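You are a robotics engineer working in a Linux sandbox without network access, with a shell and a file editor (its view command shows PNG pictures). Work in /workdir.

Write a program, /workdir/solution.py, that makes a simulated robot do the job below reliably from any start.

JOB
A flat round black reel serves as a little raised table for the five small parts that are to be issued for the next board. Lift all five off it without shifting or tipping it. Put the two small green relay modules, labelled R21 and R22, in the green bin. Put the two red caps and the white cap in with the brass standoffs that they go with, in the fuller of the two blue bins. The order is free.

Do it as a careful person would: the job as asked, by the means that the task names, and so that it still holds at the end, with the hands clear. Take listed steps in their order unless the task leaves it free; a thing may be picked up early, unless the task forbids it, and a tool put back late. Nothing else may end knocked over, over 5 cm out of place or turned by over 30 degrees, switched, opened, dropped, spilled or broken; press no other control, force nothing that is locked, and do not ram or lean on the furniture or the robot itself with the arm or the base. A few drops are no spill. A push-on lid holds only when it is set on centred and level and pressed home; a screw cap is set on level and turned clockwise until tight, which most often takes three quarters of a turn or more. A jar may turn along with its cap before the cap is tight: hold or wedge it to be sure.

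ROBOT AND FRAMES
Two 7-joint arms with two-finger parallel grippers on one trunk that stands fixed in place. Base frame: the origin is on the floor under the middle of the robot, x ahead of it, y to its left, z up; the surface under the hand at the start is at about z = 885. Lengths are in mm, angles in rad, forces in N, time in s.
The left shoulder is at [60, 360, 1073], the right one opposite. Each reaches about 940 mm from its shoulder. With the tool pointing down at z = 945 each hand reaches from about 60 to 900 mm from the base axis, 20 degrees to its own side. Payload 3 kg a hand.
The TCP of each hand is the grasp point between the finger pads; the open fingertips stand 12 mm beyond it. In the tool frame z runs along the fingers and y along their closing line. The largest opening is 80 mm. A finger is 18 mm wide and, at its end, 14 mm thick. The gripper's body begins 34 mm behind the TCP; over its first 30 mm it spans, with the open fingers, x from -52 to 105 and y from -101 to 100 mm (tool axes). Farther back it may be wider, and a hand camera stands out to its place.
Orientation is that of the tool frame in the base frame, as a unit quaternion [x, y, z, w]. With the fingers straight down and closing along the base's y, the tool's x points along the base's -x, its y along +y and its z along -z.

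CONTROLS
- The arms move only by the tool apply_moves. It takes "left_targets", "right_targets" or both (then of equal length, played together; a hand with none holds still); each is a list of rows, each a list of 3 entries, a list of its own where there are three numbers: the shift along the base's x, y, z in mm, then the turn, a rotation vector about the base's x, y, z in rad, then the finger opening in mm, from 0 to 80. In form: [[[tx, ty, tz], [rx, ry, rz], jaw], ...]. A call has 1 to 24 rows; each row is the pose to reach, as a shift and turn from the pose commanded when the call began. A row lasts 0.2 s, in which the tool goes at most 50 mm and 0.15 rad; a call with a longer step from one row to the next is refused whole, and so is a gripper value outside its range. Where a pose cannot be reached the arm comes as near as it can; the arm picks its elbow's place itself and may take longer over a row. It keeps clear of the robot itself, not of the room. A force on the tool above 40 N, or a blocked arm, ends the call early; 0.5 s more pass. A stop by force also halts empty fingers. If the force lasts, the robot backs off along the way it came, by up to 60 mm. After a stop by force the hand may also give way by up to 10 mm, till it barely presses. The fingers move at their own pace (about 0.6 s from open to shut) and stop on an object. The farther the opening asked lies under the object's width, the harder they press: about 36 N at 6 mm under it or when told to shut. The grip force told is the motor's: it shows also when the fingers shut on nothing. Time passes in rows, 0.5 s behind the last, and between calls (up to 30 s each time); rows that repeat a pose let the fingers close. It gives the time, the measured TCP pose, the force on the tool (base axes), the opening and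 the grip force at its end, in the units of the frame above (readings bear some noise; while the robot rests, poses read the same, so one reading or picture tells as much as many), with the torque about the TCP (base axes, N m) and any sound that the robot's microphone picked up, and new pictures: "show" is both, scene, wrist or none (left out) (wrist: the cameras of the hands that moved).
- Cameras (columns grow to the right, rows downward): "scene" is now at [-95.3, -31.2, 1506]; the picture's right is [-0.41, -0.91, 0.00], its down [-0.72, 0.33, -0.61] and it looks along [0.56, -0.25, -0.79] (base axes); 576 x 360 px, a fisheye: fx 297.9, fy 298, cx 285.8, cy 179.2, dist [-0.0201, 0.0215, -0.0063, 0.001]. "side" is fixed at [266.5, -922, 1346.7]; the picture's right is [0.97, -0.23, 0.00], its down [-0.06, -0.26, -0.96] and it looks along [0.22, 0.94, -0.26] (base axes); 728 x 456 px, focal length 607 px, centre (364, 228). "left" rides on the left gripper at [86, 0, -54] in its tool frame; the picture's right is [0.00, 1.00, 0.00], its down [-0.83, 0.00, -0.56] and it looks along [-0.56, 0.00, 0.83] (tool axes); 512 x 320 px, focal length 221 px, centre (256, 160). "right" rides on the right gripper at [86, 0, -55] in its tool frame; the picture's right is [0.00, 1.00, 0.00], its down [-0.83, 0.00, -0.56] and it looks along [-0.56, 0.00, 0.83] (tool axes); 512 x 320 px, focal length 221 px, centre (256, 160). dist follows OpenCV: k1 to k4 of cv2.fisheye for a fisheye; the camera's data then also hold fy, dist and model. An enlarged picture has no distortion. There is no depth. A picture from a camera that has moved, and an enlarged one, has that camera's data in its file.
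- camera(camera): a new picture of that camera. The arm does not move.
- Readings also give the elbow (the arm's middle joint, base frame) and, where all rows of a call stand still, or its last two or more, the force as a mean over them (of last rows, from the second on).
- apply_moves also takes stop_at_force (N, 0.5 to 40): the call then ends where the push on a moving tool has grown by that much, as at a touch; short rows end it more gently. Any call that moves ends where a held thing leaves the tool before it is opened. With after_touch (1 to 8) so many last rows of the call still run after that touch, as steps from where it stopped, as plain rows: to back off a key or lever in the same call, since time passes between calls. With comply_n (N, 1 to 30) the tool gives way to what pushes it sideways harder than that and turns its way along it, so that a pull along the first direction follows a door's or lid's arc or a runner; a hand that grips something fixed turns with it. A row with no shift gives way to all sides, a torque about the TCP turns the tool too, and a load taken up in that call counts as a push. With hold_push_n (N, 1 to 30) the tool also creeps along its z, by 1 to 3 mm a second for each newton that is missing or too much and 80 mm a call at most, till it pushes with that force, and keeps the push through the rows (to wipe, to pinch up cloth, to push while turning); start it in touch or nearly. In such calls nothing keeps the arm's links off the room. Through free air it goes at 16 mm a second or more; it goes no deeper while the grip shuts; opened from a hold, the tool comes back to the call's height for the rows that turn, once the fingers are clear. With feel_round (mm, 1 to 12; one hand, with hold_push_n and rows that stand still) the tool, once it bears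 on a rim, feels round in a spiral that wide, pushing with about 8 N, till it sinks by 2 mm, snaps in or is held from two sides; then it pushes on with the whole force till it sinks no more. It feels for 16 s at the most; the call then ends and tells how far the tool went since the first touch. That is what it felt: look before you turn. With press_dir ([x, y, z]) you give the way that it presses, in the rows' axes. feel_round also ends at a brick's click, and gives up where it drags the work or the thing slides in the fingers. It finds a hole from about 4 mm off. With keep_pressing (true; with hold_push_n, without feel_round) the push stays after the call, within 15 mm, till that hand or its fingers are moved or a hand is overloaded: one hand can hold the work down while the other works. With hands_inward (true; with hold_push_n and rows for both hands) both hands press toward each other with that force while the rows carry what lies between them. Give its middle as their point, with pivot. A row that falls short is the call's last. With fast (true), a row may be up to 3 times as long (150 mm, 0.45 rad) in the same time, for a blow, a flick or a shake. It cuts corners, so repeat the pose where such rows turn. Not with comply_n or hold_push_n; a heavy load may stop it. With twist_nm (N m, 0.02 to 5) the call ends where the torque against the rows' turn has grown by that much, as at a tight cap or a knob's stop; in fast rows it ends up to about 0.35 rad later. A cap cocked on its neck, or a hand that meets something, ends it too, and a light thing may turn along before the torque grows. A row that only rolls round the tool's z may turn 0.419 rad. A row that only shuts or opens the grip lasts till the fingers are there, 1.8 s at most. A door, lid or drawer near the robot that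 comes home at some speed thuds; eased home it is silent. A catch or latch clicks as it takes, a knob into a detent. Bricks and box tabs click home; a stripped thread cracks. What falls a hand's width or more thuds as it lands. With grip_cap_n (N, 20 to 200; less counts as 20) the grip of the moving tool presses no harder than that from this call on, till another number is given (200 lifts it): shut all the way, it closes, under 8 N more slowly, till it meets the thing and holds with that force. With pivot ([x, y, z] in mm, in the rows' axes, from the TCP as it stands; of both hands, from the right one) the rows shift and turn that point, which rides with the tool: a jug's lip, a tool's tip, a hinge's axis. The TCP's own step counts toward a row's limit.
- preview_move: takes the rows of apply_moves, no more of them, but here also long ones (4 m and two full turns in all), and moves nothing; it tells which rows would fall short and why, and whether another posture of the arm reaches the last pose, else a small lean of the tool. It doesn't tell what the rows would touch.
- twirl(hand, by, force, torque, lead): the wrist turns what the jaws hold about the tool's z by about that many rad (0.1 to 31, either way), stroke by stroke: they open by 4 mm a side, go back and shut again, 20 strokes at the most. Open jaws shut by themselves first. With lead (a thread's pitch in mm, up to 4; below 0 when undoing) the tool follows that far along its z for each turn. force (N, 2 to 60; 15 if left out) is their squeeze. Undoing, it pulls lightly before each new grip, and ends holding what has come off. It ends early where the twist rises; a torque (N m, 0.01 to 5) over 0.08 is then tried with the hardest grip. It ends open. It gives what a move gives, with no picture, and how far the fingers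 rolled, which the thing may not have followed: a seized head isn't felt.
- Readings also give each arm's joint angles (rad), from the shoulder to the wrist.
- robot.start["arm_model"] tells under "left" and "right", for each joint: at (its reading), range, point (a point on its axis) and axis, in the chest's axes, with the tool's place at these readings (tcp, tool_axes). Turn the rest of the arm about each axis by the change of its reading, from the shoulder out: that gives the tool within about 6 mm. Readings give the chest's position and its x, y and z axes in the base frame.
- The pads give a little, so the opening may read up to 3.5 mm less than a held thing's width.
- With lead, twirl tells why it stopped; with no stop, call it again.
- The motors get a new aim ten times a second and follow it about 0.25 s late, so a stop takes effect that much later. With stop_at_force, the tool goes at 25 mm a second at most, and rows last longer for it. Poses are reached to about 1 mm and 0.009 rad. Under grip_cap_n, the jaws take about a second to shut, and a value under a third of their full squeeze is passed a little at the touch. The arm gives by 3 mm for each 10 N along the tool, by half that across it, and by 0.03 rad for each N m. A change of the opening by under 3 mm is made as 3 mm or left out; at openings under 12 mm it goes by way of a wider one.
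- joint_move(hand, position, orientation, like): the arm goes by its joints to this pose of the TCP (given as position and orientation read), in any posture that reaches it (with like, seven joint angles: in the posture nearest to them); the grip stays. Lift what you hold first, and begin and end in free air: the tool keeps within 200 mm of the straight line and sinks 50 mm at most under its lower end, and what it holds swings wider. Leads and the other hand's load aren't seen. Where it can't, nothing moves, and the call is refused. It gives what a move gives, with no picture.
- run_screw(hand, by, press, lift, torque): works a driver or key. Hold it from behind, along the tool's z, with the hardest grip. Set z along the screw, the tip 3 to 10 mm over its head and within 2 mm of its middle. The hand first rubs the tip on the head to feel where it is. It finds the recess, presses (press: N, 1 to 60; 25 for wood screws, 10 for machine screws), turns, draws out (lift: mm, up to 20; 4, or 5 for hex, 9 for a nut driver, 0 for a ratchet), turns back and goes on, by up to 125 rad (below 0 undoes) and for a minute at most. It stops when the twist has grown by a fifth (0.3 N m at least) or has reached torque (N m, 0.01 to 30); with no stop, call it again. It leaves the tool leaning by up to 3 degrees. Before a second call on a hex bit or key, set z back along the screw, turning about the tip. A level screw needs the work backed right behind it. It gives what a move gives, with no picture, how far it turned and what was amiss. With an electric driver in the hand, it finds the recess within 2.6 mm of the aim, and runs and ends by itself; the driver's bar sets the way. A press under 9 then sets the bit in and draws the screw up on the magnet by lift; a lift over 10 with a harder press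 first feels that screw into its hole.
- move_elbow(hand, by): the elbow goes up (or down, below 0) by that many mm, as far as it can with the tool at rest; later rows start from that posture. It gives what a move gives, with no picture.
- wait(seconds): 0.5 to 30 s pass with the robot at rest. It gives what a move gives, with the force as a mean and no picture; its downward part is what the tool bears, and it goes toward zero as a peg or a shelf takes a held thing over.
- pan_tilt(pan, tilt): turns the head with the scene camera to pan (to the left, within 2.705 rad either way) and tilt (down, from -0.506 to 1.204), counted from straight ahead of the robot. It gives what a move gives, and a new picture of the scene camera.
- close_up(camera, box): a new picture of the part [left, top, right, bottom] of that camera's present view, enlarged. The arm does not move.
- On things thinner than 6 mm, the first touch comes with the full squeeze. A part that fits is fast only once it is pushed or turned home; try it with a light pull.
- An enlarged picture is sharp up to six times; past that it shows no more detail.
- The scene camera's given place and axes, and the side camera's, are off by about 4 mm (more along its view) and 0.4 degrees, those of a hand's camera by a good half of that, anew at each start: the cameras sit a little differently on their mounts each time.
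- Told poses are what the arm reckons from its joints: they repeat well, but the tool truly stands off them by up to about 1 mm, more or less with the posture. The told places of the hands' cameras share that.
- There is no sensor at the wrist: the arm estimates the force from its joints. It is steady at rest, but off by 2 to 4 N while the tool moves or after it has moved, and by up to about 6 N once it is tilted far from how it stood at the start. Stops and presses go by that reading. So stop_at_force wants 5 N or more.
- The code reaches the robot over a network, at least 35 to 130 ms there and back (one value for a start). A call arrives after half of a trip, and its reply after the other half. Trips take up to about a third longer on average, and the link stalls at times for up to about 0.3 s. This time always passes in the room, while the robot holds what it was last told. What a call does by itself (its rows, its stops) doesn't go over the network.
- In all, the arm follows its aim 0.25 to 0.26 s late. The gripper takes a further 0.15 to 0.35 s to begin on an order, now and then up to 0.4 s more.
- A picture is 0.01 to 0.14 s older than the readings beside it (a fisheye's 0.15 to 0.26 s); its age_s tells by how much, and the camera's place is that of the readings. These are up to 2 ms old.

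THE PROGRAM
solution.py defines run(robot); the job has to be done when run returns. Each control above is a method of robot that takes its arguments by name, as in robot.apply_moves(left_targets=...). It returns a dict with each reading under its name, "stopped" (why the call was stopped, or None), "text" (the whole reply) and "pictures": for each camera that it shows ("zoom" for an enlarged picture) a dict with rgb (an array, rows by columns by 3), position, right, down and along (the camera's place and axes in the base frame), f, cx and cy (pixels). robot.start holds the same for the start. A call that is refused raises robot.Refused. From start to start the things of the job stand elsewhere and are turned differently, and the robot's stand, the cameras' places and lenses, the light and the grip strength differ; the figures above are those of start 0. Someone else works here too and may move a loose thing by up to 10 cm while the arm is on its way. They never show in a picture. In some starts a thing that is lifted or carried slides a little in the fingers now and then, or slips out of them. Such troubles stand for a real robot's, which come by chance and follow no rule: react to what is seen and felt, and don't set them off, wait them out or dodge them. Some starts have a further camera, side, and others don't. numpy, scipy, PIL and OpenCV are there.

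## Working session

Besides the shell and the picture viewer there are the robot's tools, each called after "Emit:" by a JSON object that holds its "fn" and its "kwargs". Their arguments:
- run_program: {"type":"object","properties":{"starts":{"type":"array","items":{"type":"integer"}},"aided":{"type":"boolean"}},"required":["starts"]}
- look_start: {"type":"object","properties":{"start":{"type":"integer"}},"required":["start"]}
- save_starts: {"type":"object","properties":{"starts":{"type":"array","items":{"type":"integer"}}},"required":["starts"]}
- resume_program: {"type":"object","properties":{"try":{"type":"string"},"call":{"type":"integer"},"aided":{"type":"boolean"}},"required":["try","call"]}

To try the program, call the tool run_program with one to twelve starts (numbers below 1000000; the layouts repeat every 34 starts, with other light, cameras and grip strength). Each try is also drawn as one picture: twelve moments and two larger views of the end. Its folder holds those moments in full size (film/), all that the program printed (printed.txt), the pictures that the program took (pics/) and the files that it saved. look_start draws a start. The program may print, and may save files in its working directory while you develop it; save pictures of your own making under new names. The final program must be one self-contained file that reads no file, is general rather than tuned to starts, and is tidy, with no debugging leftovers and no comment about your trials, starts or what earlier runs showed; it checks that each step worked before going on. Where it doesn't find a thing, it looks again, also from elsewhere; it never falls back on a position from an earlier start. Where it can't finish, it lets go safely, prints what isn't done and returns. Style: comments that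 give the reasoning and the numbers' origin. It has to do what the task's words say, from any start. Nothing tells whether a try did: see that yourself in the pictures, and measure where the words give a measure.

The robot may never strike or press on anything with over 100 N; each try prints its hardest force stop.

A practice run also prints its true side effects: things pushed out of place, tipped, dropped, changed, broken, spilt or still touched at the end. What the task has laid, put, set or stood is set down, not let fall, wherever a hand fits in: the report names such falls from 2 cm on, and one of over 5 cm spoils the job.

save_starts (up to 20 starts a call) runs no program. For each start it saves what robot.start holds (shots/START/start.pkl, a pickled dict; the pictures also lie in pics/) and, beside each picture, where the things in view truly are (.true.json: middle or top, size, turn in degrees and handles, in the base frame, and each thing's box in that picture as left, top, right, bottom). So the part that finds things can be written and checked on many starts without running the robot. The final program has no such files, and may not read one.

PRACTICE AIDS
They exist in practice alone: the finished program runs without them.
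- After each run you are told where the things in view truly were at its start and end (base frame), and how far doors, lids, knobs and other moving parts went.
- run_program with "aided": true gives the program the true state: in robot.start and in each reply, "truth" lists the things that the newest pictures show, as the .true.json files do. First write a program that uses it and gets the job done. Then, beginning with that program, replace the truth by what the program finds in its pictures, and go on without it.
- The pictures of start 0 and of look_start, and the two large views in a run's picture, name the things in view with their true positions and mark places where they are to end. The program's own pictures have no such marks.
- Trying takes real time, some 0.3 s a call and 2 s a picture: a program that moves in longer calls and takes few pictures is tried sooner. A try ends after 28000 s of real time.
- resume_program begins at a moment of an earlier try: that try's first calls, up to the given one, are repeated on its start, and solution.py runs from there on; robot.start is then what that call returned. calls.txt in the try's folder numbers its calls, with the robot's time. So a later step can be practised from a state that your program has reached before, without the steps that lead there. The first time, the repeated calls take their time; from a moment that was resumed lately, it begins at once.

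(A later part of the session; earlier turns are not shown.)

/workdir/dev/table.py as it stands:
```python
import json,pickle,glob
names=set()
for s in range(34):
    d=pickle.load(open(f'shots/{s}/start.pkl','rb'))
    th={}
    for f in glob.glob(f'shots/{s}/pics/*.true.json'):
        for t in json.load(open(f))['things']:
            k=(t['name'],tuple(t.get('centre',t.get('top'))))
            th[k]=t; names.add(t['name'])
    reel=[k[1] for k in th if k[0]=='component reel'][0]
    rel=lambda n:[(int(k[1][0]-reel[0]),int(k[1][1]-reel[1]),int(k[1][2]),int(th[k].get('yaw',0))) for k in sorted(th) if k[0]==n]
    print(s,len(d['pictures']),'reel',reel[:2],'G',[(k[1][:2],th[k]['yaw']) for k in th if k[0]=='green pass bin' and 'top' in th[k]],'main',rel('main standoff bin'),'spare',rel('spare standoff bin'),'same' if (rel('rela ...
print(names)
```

```bash
cd /workdir; ls; ls dev runs shots/0 shots/0/pics; cat dev/aided2.py; cat dev/alib.py
```

```text
dev
pics
runs
shots
solution.py
start0
dev:
aided1.py
aided2.py
alib.py
calpics.pkl
fing.py
m_a.png
m_b.png
m_c.png
m_d.png
mont.py
t.png
t2.png
table.py
tile.py
tri.py
xlib.py

runs:
003_start0
004_start0
005_start0
005_start22
006_start6
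007_start22
008_start0
008_start1
008_start14
008_start2
008_start22
008_start3
009_start14
010_start10
010_start11
010_start12
010_start13
010_start14
010_start4
010_start5
010_start7
010_start8
010_start9

shots/0:
pics
start.pkl

shots/0/pics:
000_left.json
000_left.png
000_left.true.json
000_right.json
000_right.png
000_right.true.json
000_scene.json
000_scene.png
000_scene.true.json
000_side.json
000_side.png
000_side.true.json
import numpy as np, pickle
from scipy.spatial.transform import Rotation as Rot
R0=np.diag([-1.,1,-1])
def tool(yaw,lean=0.0): return Rot.from_euler('z',yaw).as_matrix()@Rot.from_euler('y',lean).as_matrix()@R0
JOB=('relay module','red dust cap','white dust cap','green pass bin','main standoff bin','component reel','spare standoff bin')
SH={'left':np.array([60,360.]),'right':np.array([60,-360.])}
class A:
    def __init__(s,r):
        s.r=r; s.last=r.start; s.yaw={'left':0,'right':0}; s.lean={'left':0,'right':0}; s.jaw={'left':80,'right':80}; s.prev={}
        s.truth=r.start['truth']; s.h='right'; s.log=open('log.txt','w')
    def note(s,r,tag):
        s.truth=r.get('truth',s.truth)
        if 'right_position' in r: s.last=r
        cur={(t['name'],tuple(t.get('centre',t.get('top'))),t.get('yaw'),t.get('tilt')) for t in s.truth if t['name'] in JOB}
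        new=cur-set(s.prev); s.prev=cur
        L=s.last; h=s.h
        print(f"{L['clock']:6.1f} {h[0]} {tag} p={L[h+'_position']} w={L[h+'_grip_width']} g={L[h+'_grasp_force']} F={L[h+'_force']} {r['stopped'] or ''}",[ (n[:9],c,y,t) for n,c,y,t in sorted(new)], {k:v for k,v in r.items() if not k.startswith(('left','right','chest','head','clock','truth','text','stopped','pictures'))},file=s.log,flush=True)
    def say(s,*a): print('  ##',*a,file=s.log,flush=True)
    def go(s,h,p,yaw=None,lean=None,jaw=None,step=40,tag='go',**kw):
        s.h=h
        y0,l0=s.yaw[h],s.lean[h]
        yaw=y0 if yaw is None else yaw; lean=l0 if lean is None else lean
        if jaw is not None: s.jaw[h]=jaw
        p0=np.array(s.last[h+'_position']); p=np.array(p,float)
        n=max(1,int(np.ceil(max(np.linalg.norm(p-p0)/step,(abs(yaw-y0)+abs(lean-l0))/0.125))))
        i=0
        while i<n:
            m=min(n-i,22); pa=np.array(s.last[h+'_position']); Ra=Rot.from_quat(s.last[h+'_orientation']).as_matrix()
            rows=[]
            for k in range(i+1,i+m+1):
                t=k/n
                rows.append([list(map(float,p0+(p-p0)*t-pa)),list(map(float,Rot.from_matrix(tool(y0+(yaw-y0)*t,l0+(lean-l0)*t)@Ra.T).as_rotvec())),s.jaw[h]])
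            r=s.r.apply_moves(**{h+'_targets':rows},**kw); s.note(r,tag)
            if r['stopped']:
                import re
                t=(i+int(re.search(r'row (\d+)',r['stopped']).group(1)))/n; s.yaw[h],s.lean[h]=y0+(yaw-y0)*t,l0+(lean-l0)*t
                s.say('STOP',tag,r['stopped'][:150])
                return r
            i+=m
        s.yaw[h],s.lean[h]=yaw,lean
        e=np.linalg.norm(np.array(s.last[h+'_position'])-p)
        if e>3: s.say('SHORT',round(e,1),s.last[h+'_joint angles'])
        return r
    def grip(s,h,jaw,**kw):
        s.jaw[h]=jaw
        r=s.r.apply_moves(**{h+'_targets':[[[0,0,0],[0,0,0],jaw]]*2},**kw); s.note(r,'grip'); return r
    def all(s,name,key='centre'): return [t for t in s.truth if name in t['name'] and key in t]
    def find(s,name,near,key='centre'): return min(s.all(name,key),key=lambda t:np.linalg.norm(np.array(t[key])-near))
    def inhand(s,h,name):
        p=np.array(s.last[h+'_position']); R=Rot.from_quat(s.last[h+'_orientation']).as_matrix(); t=s.find(name,p)
        s.say('INHAND',name,(R.T@(t['centre']-p)).round(0),round(t['yaw']-np.degrees(s.yaw[h]))%360,t['tilt'],s.last[h+'_grip_width'])
def rot(a): return np.array([[np.cos(a),-np.sin(a)],[np.sin(a),np.cos(a)]])
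def gap(p,yaw,reel):
    d=rot(yaw).T@(reel-p); x,y=-d[0],d[1]
    box=lambda x0,x1,w:np.hypot(max(x0-x,x-x1,0),max(abs(y)-w,0))
    return min(box(-32,32,101),np.hypot(x,y)-52,box(33,105,25))-89
def wind(h,p,yaw):
    d=p-SH[h]; az=np.arctan2(d[1],d[0]); lo=az-2.0 if h=='right' else az-3.75
    y=(yaw-lo)%(2*np.pi)+lo
    return y if y<lo+5.75 and 300<np.linalg.norm(d)<800 else None
PARK={'left':[380,560,1250],'right':[380,-560,1250]}
def run(robot):
    a=A(robot); H='right'
    a.go('left',PARK['left']); a.go(H,[400,-400,1200])
    a.note(robot.pan_tilt(pan=0.0,tilt=0.8),'pan')
    reel=np.array(a.all('component reel')[0]['centre'])
    far=reel+[491,-14,-42]
    def descend(h,t,g,z):
        for dz in (60,45,30,15,0):
            a.go(h,[g[0],g[1],z+dz],step=20,tag='down')
            t2=a.find(t['name'],np.array(t['centre']))
            if np.linalg.norm(np.array(t2['centre'])-t['centre'])>3:
                a.say('MOVED',t['name'],np.array(t['centre'])-reel,np.array(t2['centre'])-reel,t['yaw'],t2['yaw'],'dz',dz,'clock',a.last['clock']); a.go(h,[g[0],g[1],1060]); return False
        return True
    k=0
    for it in range(7):
        todo=[t for t in a.all('dust cap') if np.abs(np.array(t['centre'])-far)[:2].max()>75]
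        if not todo: break
        t=todo[0]; c=np.array(t['centre'])
        mods=[np.array(m['centre'][:2]) for m in a.all('relay')]
        a.go(H,[c[0],c[1],1070],np.pi,0,jaw=34,tag='over')
        if not descend(H,t,c,c[2]+6): continue
        a.grip(H,0)
        if a.go(H,[c[0],c[1],1040],step=20,tag='lift')['stopped']: continue
        a.inhand(H,t['name'])
        spot=far+[-24,(-45,-15,15,40,-30)[k],0]
        d=spot[:2]-[60,-360]; az=np.arctan2(d[1],d[0]); dist=np.linalg.norm(d)
        lean=next((l for l in np.arange(0,0.9,0.02) if 708+88*np.cos(l)+207*np.sin(l)>dist),0.9)
        z=max(916+17,957+3-(44*np.cos(lean)-52*np.sin(lean)),957+3-(34*np.cos(lean)-32*np.sin(lean)))
        if a.go(H,[(c[0]+spot[0])/2,(c[1]+spot[1])/2,1040],np.pi+az/2,lean/2,tag='carry')['stopped']: a.inhand(H,t['name']); continue
        a.inhand(H,t['name'])
        if a.go(H,[spot[0],spot[1],1000],np.pi+az,lean,tag='carry')['stopped']: a.inhand(H,t['name']); continue
        a.inhand(H,t['name'])
        a.go(H,[spot[0],spot[1],972],step=20,tag='lower')
        a.go(H,[spot[0],spot[1],z],step=3,stop_at_force=5,tag='lower')
        p=np.array(a.last['right_position']); c1=a.find(t['name'],p)['centre']
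        a.grip(H,24); k+=1
        a.go(H,[spot[0]-15,spot[1],1030],step=30,tag='up')
        a.log.write('x'); a.say('PLACED lean',round(lean,2),'limit',round(z),'tcp',p,'cap',c1,'->',a.find(t['name'],p)['centre'],a.find(t['name'],p)['tilt'])
    k=0; cur=H
    for it in range(5):
        b=a.all('green pass bin','top')[0]; bc=np.array(b['top'][:2]); by=np.radians(b['yaw'])
        todo=[t for t in a.all('relay') if np.linalg.norm(np.array(t['centre'][:2])-bc)>60]
        if not todo: break
        t=todo[0]; c=np.array(t['centre']); psi=np.radians(t['yaw'])
        if t['tilt']>10: a.say('TILTED',t); break
        g=c[:2]+rot(psi)@[14,3]
        ax=np.array([np.cos(by),np.sin(by)]); ax*=np.sign(ax@(bc-reel[:2]))
        ax*=(-1 if bc[1]>350 else 1); slot=bc+ax*(41,-16)[min(k,1)]
        opts=[]
        for h in SH:
          for q in range(4):
            y1=wind(h,g,psi+q*np.pi/2)
            for m in (by+np.pi/2,by-np.pi/2):
                p2=slot+rot(m)@[14,3]; y2=wind(h,p2,m+q*np.pi/2)
                if y1 is None or y2 is None: continue
                opts.append((min(gap(p2,y2,reel[:2]),20)+(q%2==0)*3-abs(y2-y1)+2*(h==cur),h,q,y1,y2,p2,m))
        sc,h,q,y1,y2,p2,m=max(opts,key=lambda o:o[0]); a.say('plan',h,q,round(y1,2),round(y2,2),round(gap(p2,y2,reel[:2])))
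        if h!=cur: a.go(cur,[450,-200 if cur=='right' else 200,1120],lean=0); a.go(cur,PARK[cur],0,0); cur=h
        a.go(h,[g[0],g[1],1070],y1,0,jaw=28,tag='over')
        if not descend(h,t,g,c[2]-12+1.6+3+12): continue
        a.grip(h,0)
        if a.go(h,[g[0],g[1],1030],step=20,tag='lift')['stopped']: a.inhand(h,t['name']); continue
        a.inhand(h,t['name'])
        if a.go(h,[p2[0],p2[1],1030],y2,tag='carry')['stopped']: a.inhand(h,t['name']); continue
        a.inhand(h,t['name'])
        for z in (990,960,945):
            a.go(h,[p2[0],p2[1],z],step=20,tag='lower')
            b2=a.all('green pass bin','top')[0]
            if np.linalg.norm(np.array(b2['top'])-b['top'])>3:
                a.say('BIN MOVED',z,b,b2); p2=p2+np.array(b2['top'][:2])-b['top'][:2]; b=b2
        a.inhand(h,t['name'])
        a.go(h,[p2[0],p2[1],905.5],step=5,stop_at_force=6,tag='lower')
        a.grip(h,28); k+=1
        a.go(h,[p2[0],p2[1],1060],step=30,tag='up')
    a.say('END',[(t['name'][:9],t.get('centre'),t['yaw'],t.get('tilt')) for t in a.truth if t['name'] in JOB and 'centre' in t])
import numpy as np, pickle
from scipy.spatial.transform import Rotation as Rot
R0=np.diag([-1.,1,-1])
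def tool(yaw,lean=0.0): return Rot.from_euler('z',yaw).as_matrix()@Rot.from_euler('y',lean).as_matrix()@R0
JOB=('relay module','red dust cap','white dust cap','green pass bin','main standoff bin','component reel','spare standoff bin')
SH={'left':np.array([60,360.]),'right':np.array([60,-360.])}
class A:
    def __init__(s,r):
        s.r=r; s.last=r.start; s.yaw={'left':0,'right':0}; s.lean={'left':0,'right':0}; s.jaw={'left':80,'right':80}; s.prev={}
        s.truth=r.start['truth']; s.h='right'; s.log=open('log.txt','w')
    def note(s,r,tag):
        s.truth=r.get('truth',s.truth)
        if 'right_position' in r: s.last=r
        cur={(t['name'],tuple(t.get('centre',t.get('top'))),t.get('yaw'),t.get('tilt')) for t in s.truth if t['name'] in JOB}
        new=cur-set(s.prev); s.prev=cur
        L=s.last; h=s.h
        print(f"{L['clock']:6.1f} {h[0]} {tag} p={L[h+'_position']} w={L[h+'_grip_width']} g={L[h+'_grasp_force']} F={L[h+'_force']} {r['stopped'] or ''}",[ (n[:9],c,y,t) for n,c,y,t in sorted(new)], {k:v for k,v in r.items() if not k.startswith(('left','right','chest','head','clock','truth','text','stopped','pictures'))},file=s.log,flush=True)
    def say(s,*a): print('  ##',*a,file=s.log,flush=True)
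    def go(s,h,p,yaw=None,lean=None,jaw=None,step=40,tag='go',**kw):
        s.h=h
        y0,l0=s.yaw[h],s.lean[h]
        yaw=y0 if yaw is None else yaw; lean=l0 if lean is None else lean
        if jaw is not None: s.jaw[h]=jaw
        p0=np.array(s.last[h+'_position']); p=np.array(p,float)
        n=max(1,int(np.ceil(max(np.linalg.norm(p-p0)/step,(abs(yaw-y0)+abs(lean-l0))/0.125))))
        i=0
        while i<n:
            m=min(n-i,22); pa=np.array(s.last[h+'_position']); Ra=Rot.from_quat(s.last[h+'_orientation']).as_matrix()
            rows=[]
            for k in range(i+1,i+m+1):
                t=k/n
                rows.append([list(map(float,p0+(p-p0)*t-pa)),list(map(float,Rot.from_matrix(tool(y0+(yaw-y0)*t,l0+(lean-l0)*t)@Ra.T).as_rotvec())),s.jaw[h]])
            r=s.r.apply_moves(**{h+'_targets':rows},**kw); s.note(r,tag)
            if r['stopped']:
                import re
                t=(i+int(re.search(r'row (\d+)',r['stopped']).group(1)))/n; s.yaw[h],s.lean[h]=y0+(yaw-y0)*t,l0+(lean-l0)*t
                s.say('STOP',tag,r['stopped'][:150])
                return r
            i+=m
        s.yaw[h],s.lean[h]=yaw,lean
        e=np.linalg.norm(np.array(s.last[h+'_position'])-p)
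        if e>3: s.say('SHORT',round(e,1),s.last[h+'_joint angles'])
        return r
    def grip(s,h,jaw,**kw):
        s.jaw[h]=jaw
        r=s.r.apply_moves(**{h+'_targets':[[[0,0,0],[0,0,0],jaw]]*2},**kw); s.note(r,'grip'); return r
    def all(s,name,key='centre'): return [t for t in s.truth if name in t['name'] and key in t]
    def find(s,name,near,key='centre'): return min(s.all(name,key),key=lambda t:np.linalg.norm(np.array(t[key])-near))
    def inhand(s,h,name):
        p=np.array(s.last[h+'_position']); R=Rot.from_quat(s.last[h+'_orientation']).as_matrix(); t=s.find(name,p)
        s.say('INHAND',name,(R.T@(t['centre']-p)).round(0),round(t['yaw']-np.degrees(s.yaw[h]))%360,t['tilt'],s.last[h+'_grip_width'])
def rot(a): return np.array([[np.cos(a),-np.sin(a)],[np.sin(a),np.cos(a)]])
def gap(p,yaw,reel):
    d=rot(yaw).T@(reel-p); x,y=-d[0],d[1]
    box=lambda x0,x1,w:np.hypot(max(x0-x,x-x1,0),max(abs(y)-w,0))
    return min(box(-33,33,101),box(-52,0,68),box(33,105,25))-89
def wind(h,p,yaw):
    d=p-SH[h]; az=np.arctan2(d[1],d[0]); lo=az-1.8 if h=='right' else az-3.3
    y=(yaw-lo)%(2*np.pi)+lo
    return y if y<lo+5.1 and 300<np.linalg.norm(d)<785 else None
PARK={'left':[380,560,1250],'right':[380,-560,1250]}
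```

```bash
cd /workdir; cat dev/xlib.py; cat dev/tile.py; cat shots/0/pics/000_scene.true.json | head -c 5000
```

```text
import numpy as np, cv2, pickle, json
from scipy.spatial.transform import Rotation as Rot
def tool(yaw=0.0, pitch=0.0):
    "yaw 0: tool x along base -x. pitch>0 leans the fingers toward the camera side's opposite"
    R0=np.array([[-1.,0,0],[0,1,0],[0,0,-1]])
    return Rot.from_euler('z',yaw).as_matrix()@Rot.from_euler('y',-pitch).as_matrix()@R0
class X:
    def __init__(s,robot):
        s.r=robot; s.last=robot.start; s.n=0; s.jaw={'left':80,'right':80}
    def pose(s,h):
        return np.array(s.last[h+'_position']),Rot.from_quat(s.last[h+'_orientation']).as_matrix()
    def go(s,h,p,R=None,jaw=None,step=45,**kw):
        if jaw is not None: s.jaw[h]=jaw
        while True:
            p0,R0=s.pose(h)
            if R is None: R=R0
            d=np.array(p,float)-p0; rv=Rot.from_matrix(R@R0.T).as_rotvec()
            n=max(1,int(np.ceil(max(np.linalg.norm(d)/step,np.linalg.norm(rv)/0.13))))
            m=min(n,24)
            rows=[[list(map(float,d*(i+1)/n)),list(map(float,rv*(i+1)/n)),s.jaw[h]] for i in range(m)]
            s.last=s.r.apply_moves(**{h+'_targets':rows},**kw)
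            if m==n or s.last['stopped']: break
        q,Q=s.pose(h)
        print('go',h,np.round(p,1),'err',np.round(q-p,1),round(Rot.from_matrix(R@Q.T).magnitude(),3),s.last['stopped'],s.last[h+'_joint angles'],s.last[h+'_force'],s.last[h+'_grip_width'],s.last['clock'])
        return s.last
    def save(s,name,r):
        pickle.dump({k:v for k,v in r.items()},open(name+'.pkl','wb'))
    def cam(s,c,name):
        r=s.r.camera(camera=c); s.save(name,r); return r
    def zoom(s,c,box,name):
        r=s.r.close_up(camera=c,box=[float(b) for b in box]); s.save(name,r); return r
def proj(pic,P):
    d=np.array(P,float)-pic['position']
    x,y,z=d@pic['right'],d@pic['down'],d@pic['along']
    if pic.get('model')=='fisheye':
        r=np.hypot(x,y); th=np.arctan2(r,z); k=pic['dist']
        t=th*(1+k[0]*th**2+k[1]*th**4+k[2]*th**6+k[3]*th**8)/np.maximum(r,1e-9)
        return np.stack([pic['cx']+pic['f']*x*t,pic['cy']+pic['fy']*y*t],-1)
    return np.stack([pic['cx']+pic['f']*x/z,pic['cy']+pic['f']*y/z],-1)
import sys,cv2,numpy as np
out,cols=sys.argv[1],int(sys.argv[2]); fs=sys.argv[3:]
ims=[cv2.imread(f) for f in fs]
h=max(i.shape[0] for i in ims); w=max(i.shape[1] for i in ims)
pad=[]
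for f,i in zip(fs,ims):
    c=np.zeros((h,w,3),np.uint8); c[:i.shape[0],:i.shape[1]]=i; cv2.putText(c,f.split('/')[-1][:-4],(4,14),0,.45,(0,255,255),1); pad.append(c)
while len(pad)%cols: pad.append(np.zeros((h,w,3),np.uint8))
cv2.imwrite(out,np.vstack([np.hstack(pad[i:i+cols]) for i in range(0,len(pad),cols)]))
{"time_s": 0.0, "things": [{"name": "relay module", "centre": [405.0, -53.0, 977.0], "size": [80.0, 52.0, 24.0], "yaw": -90.0, "tilt": 0, "foot_top_z": [965.0, 989.0], "box": [194, 152, 229, 177]}, {"name": "green pass bin", "top": [326.0, 60.0, 888.0], "size": [144.0, 88.0], "yaw": -95.0}, {"name": "relay module", "centre": [405.0, -147.0, 977.0], "size": [80.0, 52.0, 24.0], "yaw": -90.0, "tilt": 0, "foot_top_z": [965.0, 989.0], "box": [229, 141, 266, 163]}, {"name": "red dust cap", "centre": [325.0, -40.0, 974.0], "size": [18.0, 18.0, 18.0], "yaw": -90.0, "tilt": 0, "foot_top_z": [965.0, 983.0], "box": [210, 184, 219, 194]}, {"name": "white dust cap", "centre": [300.0, -100.0, 974.0], "size": [18.0, 18.0, 18.0], "yaw": -90.0, "tilt": 0, "foot_top_z": [965.0, 983.0], "box": [238, 183, 247, 192]}, {"name": "red dust cap", "centre": [325.0, -160.0, 974.0], "size": [18.0, 18.0, 18.0], "yaw": -90.0, "tilt": 0, "foot_top_z": [965.0, 983.0], "box": [259, 167, 267, 175]}, {"name": "component reel", "centre": [370.0, -100.0, 958.0], "size": [178.0, 178.0, 13.0], "yaw": -90.0, "tilt": 0, "foot_top_z": [952.0, 965.0], "box": [198, 141, 271, 202]}, {"name": "freshly soldered board", "centre": [590.0, 200.0, 890.0], "size": [160.0, 100.0, 5.0], "yaw": -90.0, "tilt": 0, "foot_top_z": [888.0, 893.0], "box": [104, 146, 151, 187]}, {"name": "amber standoff driver", "centre": [573.0, -270.0, 913.0], "size": [108.0, 57.0, 176.0], "yaw": -180.0, "tilt": 90, "foot_top_z": [885.0, 942.0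], "box": [243, 95, 298, 133]}, {"name": "steel screw", "centre": [589.0, -9.0, 891.0], "size": [8.0, 8.0, 19.0], "yaw": -53.0, "tilt": 82, "foot_top_z": [885.0, 897.0]}, {"name": "driver spindle", "centre": [555.0, -155.0, 916.0], "moves": "slides", "axis": [0.0, -1.0, 0.0], "now": -0.0, "shut_open": [0.0, 8.0], "box": [230, 124, 244, 132]}, {"name": "steel screw", "centre": [610.0, -9.0, 891.0], "size": [8.0, 8.0, 19.0], "yaw": -29.0, "tilt": 82, "foot_top_z": [885.0, 897.0]}, {"name": "green pass bin", "centre": [326.0, 59.0, 907.0], "size": [163.0, 106.0, 44.0], "yaw": -95.0, "tilt": 0, "foot_top_z": [885.0, 929.0], "box": [149, 188, 218, 250]}, {"name": "hexagon socket", "centre": [555.0, -131.0, 916.0], "moves": "turns", "axis": [0.0, 1.0, 0.0], "pivot": [555.0, -130.0, 916.0], "now": 0.0, "shut_open": [0.0, 360.0]}, {"name": "grey screw dish", "centre": [612.0, -30.0, 892.0], "size": [90.0, 90.0, 15.0], "yaw": -90.0, "tilt": 0, "foot_top_z": [885.0, 900.0], "box": [176, 121, 210, 151]}, {"name": "steel screw", "centre": [588.0, -45.0, 891.0], "size": [8.0, 8.0, 19.0], "yaw": -41.0, "tilt": 82, "foot_top_z": [885.0, 897.0]}]}
```

View /workdir/start0/pics/000_scene.png

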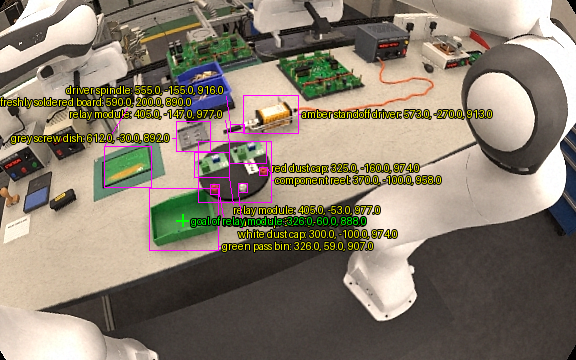

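```bash
cd /workdir; ls runs/003_start0 runs/003_start0/pics runs/004_start0 runs/004_start0/pics runs/007_start22 runs/007_start22/pics; python3 dev/table.py 2>/dev/null | head -50
```

```text
runs/003_start0:
a.pkl
az.pkl
b.pkl
c.pkl
calls.txt
cz.pkl
d.pkl
ds.pkl
e.pkl
film
film.png
pics
printed.txt
scene.pkl
solution.py
sz.pkl
sz2.pkl

runs/003_start0/pics:
000_left.json
000_left.png
000_right.json
000_right.png
000_scene.json
000_scene.png
000_side.json
000_side.png
001_scene.json
001_scene.png
004_right.json
004_right.png
005_zoom.json
005_zoom.png
006_zoom.json
006_zoom.png
007_zoom.json
007_zoom.png
010_right.json
010_right.png
012_right.json
012_right.png
013_zoom.json
013_zoom.png
016_right.json
016_right.png
017_side.json
017_side.png
019_right.json
019_right.png

runs/004_start0:
b0.pkl
b0z.pkl
b1.pkl
b1z.pkl
blue.pkl
bs.pkl
c2.pkl
c2z.pkl
calls.txt
film
film.png
m0.pkl
m0z.pkl
m1.pkl
m1z.pkl
m2.pkl
m2z.pkl
pics
printed.txt
solution.py
t-0.50.pkl
t-0.80.pkl
t-1.00.pkl
t-1.15.pkl
t0.00.pkl
t0.50.pkl
t0.70.pkl

runs/004_start0/pics:
000_left.json
000_left.png
000_right.json
000_right.png
000_scene.json
000_scene.png
000_side.json
000_side.png
006_right.json
006_right.png
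007_zoom.json
007_zoom.png
010_right.json
010_right.png
011_zoom.json
011_zoom.png
015_right.json
015_right.png
016_zoom.json
016_zoom.png
019_right.json
019_right.png
020_zoom.json
020_zoom.png
024_right.json
024_right.png
025_zoom.json
025_zoom.png
028_right.json
028_right.png
029_zoom.json
029_zoom.png
030_zoom.json
030_zoom.png
031_zoom.json
031_zoom.png
038_side.json
038_side.png
044_side.json
044_side.png
050_side.json
050_side.png
056_side.json
056_side.png
062_side.json
062_side.png
101_side.json
101_side.png
129_side.json
129_side.png

runs/007_start22:
b.pkl
bz.pkl
c.pkl
calls.txt
cz.pkl
film
film.png
g.pkl
g1.pkl
g1z.pkl
g2.pkl
g2z.pkl
gb.pkl
gbz.pkl
gz.pkl
pics
printed.txt
solution.py

runs/007_start22/pics:
000_left.json
000_left.png
000_right.json
000_right.png
000_scene.json
000_scene.png
000_side.json
000_side.png
006_right.json
006_right.png
007_zoom.json
007_zoom.png
008_right.json
008_right.png
010_zoom.json
010_zoom.png
011_right.json
011_right.png
012_zoom.json
012_zoom.png
015_right.json
015_right.png
016_zoom.json
016_zoom.png
023_right.json
023_right.png
024_zoom.json
024_zoom.png
027_right.json
027_right.png
028_zoom.json
028_zoom.png
029_side.json
029_side.png
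0 4 reel (370.0, -100.0) G [((326.0, 60.0), -95.0)] main [] spare [] same dish [(242, 70, 892, -90)]
1 4 reel (370.0, -150.0) G [((425.0, 55.0), 71.0)] main [] spare [] same dish []
2 4 reel (370.0, -100.0) G [((304.0, 224.0), -108.0)] main [(491, -14, 916, -90)] spare [(371, -12, 935, -90)] same dish []
3 4 reel (320.0, -50.0) G [((247.0, 164.0), -28.0)] main [(491, -14, 916, -90)] spare [] same dish []
4 4 reel (370.0, -100.0) G [((305.0, 128.0), 18.0)] main [(491, -14, 916, -90)] spare [] same dish []
5 4 reel (320.0, -150.0) G [((303.0, 156.0), 173.0)] main [(491, -14, 916, -90)] spare [] same dish []
6 4 reel (420.0, -100.0) G [((461.0, 73.0), -153.0)] main [(491, -14, 916, -90)] spare [] same dish [(221, 70, 892, -90)]
7 4 reel (320.0, -50.0) G [((287.0, 384.0), 91.0)] main [(491, -14, 916, -90)] spare [] same dish []
8 4 reel (320.0, -100.0) G [((257.0, 238.0), -157.0)] main [(491, -14, 916, -90)] spare [] same dish []
9 4 reel (370.0, -100.0) G [((397.0, 265.0), -172.0)] main [(491, -14, 916, -90)] spare [] same dish []
10 4 reel (370.0, -150.0) G [((402.0, 194.0), 173.0)] main [(491, -14, 916, -90)] spare [] same dish []
11 4 reel (320.0, -100.0) G [((302.0, 62.0), 178.0)] main [(491, -14, 916, -90)] spare [] same dish []
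12 4 reel (420.0, -150.0) G [((413.0, 134.0), 0.0)] main [] spare [] same dish []
13 4 reel (370.0, -100.0) G [((426.0, 147.0), -110.0)] main [(491, -14, 916, -90)] spare [] same dish []
14 4 reel (370.0, -50.0) G [((382.0, 88.0), 178.0)] main [(491, -14, 916, -90)] spare [] same dish []
15 4 reel (320.0, -100.0) G [((345.0, 276.0), 136.0)] main [(491, -14, 916, -90)] spare [] same dish []
16 4 reel (370.0, -100.0) G [((403.0, 87.0), -10.0)] main [(491, -14, 916, -90)] spare [] same dish [(190, 4, 892, -90)]
17 4 reel (370.0, -100.0) G [((304.0, 81.0), 115.0)] main [(491, -14, 916, -90)] spare [] same dish []
18 4 reel (320.0, -100.0) G [((388.0, 169.0), 111.0)] main [(491, -14, 916, -90)] spare [] same dish [(219, 70, 892, -90)]
19 4 reel (320.0, -100.0) G [((301.0, 64.0), -94.0)] main [(491, -14, 916, -90)] spare [] same dish [(190, 99, 892, -90)]
20 4 reel (370.0, -150.0) G [((306.0, 161.0), 125.0)] main [(491, -14, 916, -90)] spare [] same dish []
21 4 reel (320.0, -50.0) G [((283.0, 120.0), 90.0)] main [(491, -14, 916, -90)] spare [] same dish []
22 4 reel (420.0, -50.0) G [((468.0, 211.0), 114.0)] main [(491, -14, 916, -90)] spare [] same dish []
23 4 reel (420.0, -50.0) G [((351.0, 161.0), -169.0)] main [] spare [] same dish [(264, 70, 892, -90)]
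24 4 reel (420.0, -150.0) G [((469.0, 160.0), 179.0)] main [] spare [] same dish []
25 4 reel (370.0, -50.0) G [((339.0, 132.0), 2.0)] main [(491, -14, 916, -90)] spare [] same dish [(122, 70, 892, -90)]
26 4 reel (420.0, -100.0) G [((426.0, 284.0), -56.0)] main [(491, -14, 916, -90)] spare [] same dish []
27 4 reel (370.0, -100.0) G [((403.0, 233.0), 124.0)] main [(491, -14, 916, -90)] spare [] same dish []
28 4 reel (370.0, -200.0) G [((312.0, 243.0), 53.0)] main [(491, -14, 916, -90)] spare [] same dish [(242, 70, 892, -90)]
29 4 reel (370.0, -50.0) G [((374.0, 126.0), -128.0)] main [(491, -14, 916, -90)] spare [] same dish []
30 4 reel (370.0, -100.0) G [((398.0, 241.0), -11.0)] main [(491, -14, 916, -90)] spare [] same dish [(141, 70, 892, -90)]
31 4 reel (370.0, -150.0) G [((389.0, 273.0), -1.0)] main [(491, -14, 916, -90)] spare [] same dish [(190, 135, 892, -90)]
32 4 reel (420.0, -50.0) G [((436.0, 144.0), 106.0)] main [] spare [] same dish []
33 4 reel (320.0, -100.0) G [((243.0, 248.0), -11.0)] main [(491, -14, 916, -90)] spare [] same dish [(132, 70, 892, -90)]
{'brass standoff', 'red dust cap', 'amber standoff driver', 'main standoff bin', 'front right spare board standoff', 'driver spindle', 'hexagon socket', 'left edge far spare board standoff', 'component reel', 'freshly soldered board', 'relay module', 'feed rate dial', 'flux cleaner pot', 'bowl controller cord', 'steel screw', 'spare standoff bin', 'green pass bin', 'bowl controller plug', 'second row left spare board standoff', 'white dust cap', 'front left spare board standoff', 'left edge near spare board standoff', 'antistatic brush', 'bowl feeder switch', 'second row middle spare board standoff', 'third row left spare board standoff', 'grey screw dish'}
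```

```bash
cd /workdir; python3 dev/tile.py dev/t.png 3 runs/003_start0/pics/001_scene.png runs/003_start0/pics/004_right.png runs/003_start0/pics/005_zoom.png runs/003_start0/pics/006_zoom.png runs/003_start0/pics/007_zoom.png runs/003_start0/pics/010_right.png runs/003_start0/pics/012_right.png runs/003_start0/pics/013_zoom.png runs/003_start0/pics/016_right.png; python3 dev/tile.py dev/t2.png 3 runs/004_start0/pics/0{06_right,07_zoom,10_right,11_zoom,15_right,16_zoom,19_right,20_zoom,24_right,25_zoom,28_right,29_zoom}.png
```

```text
(no output)
```

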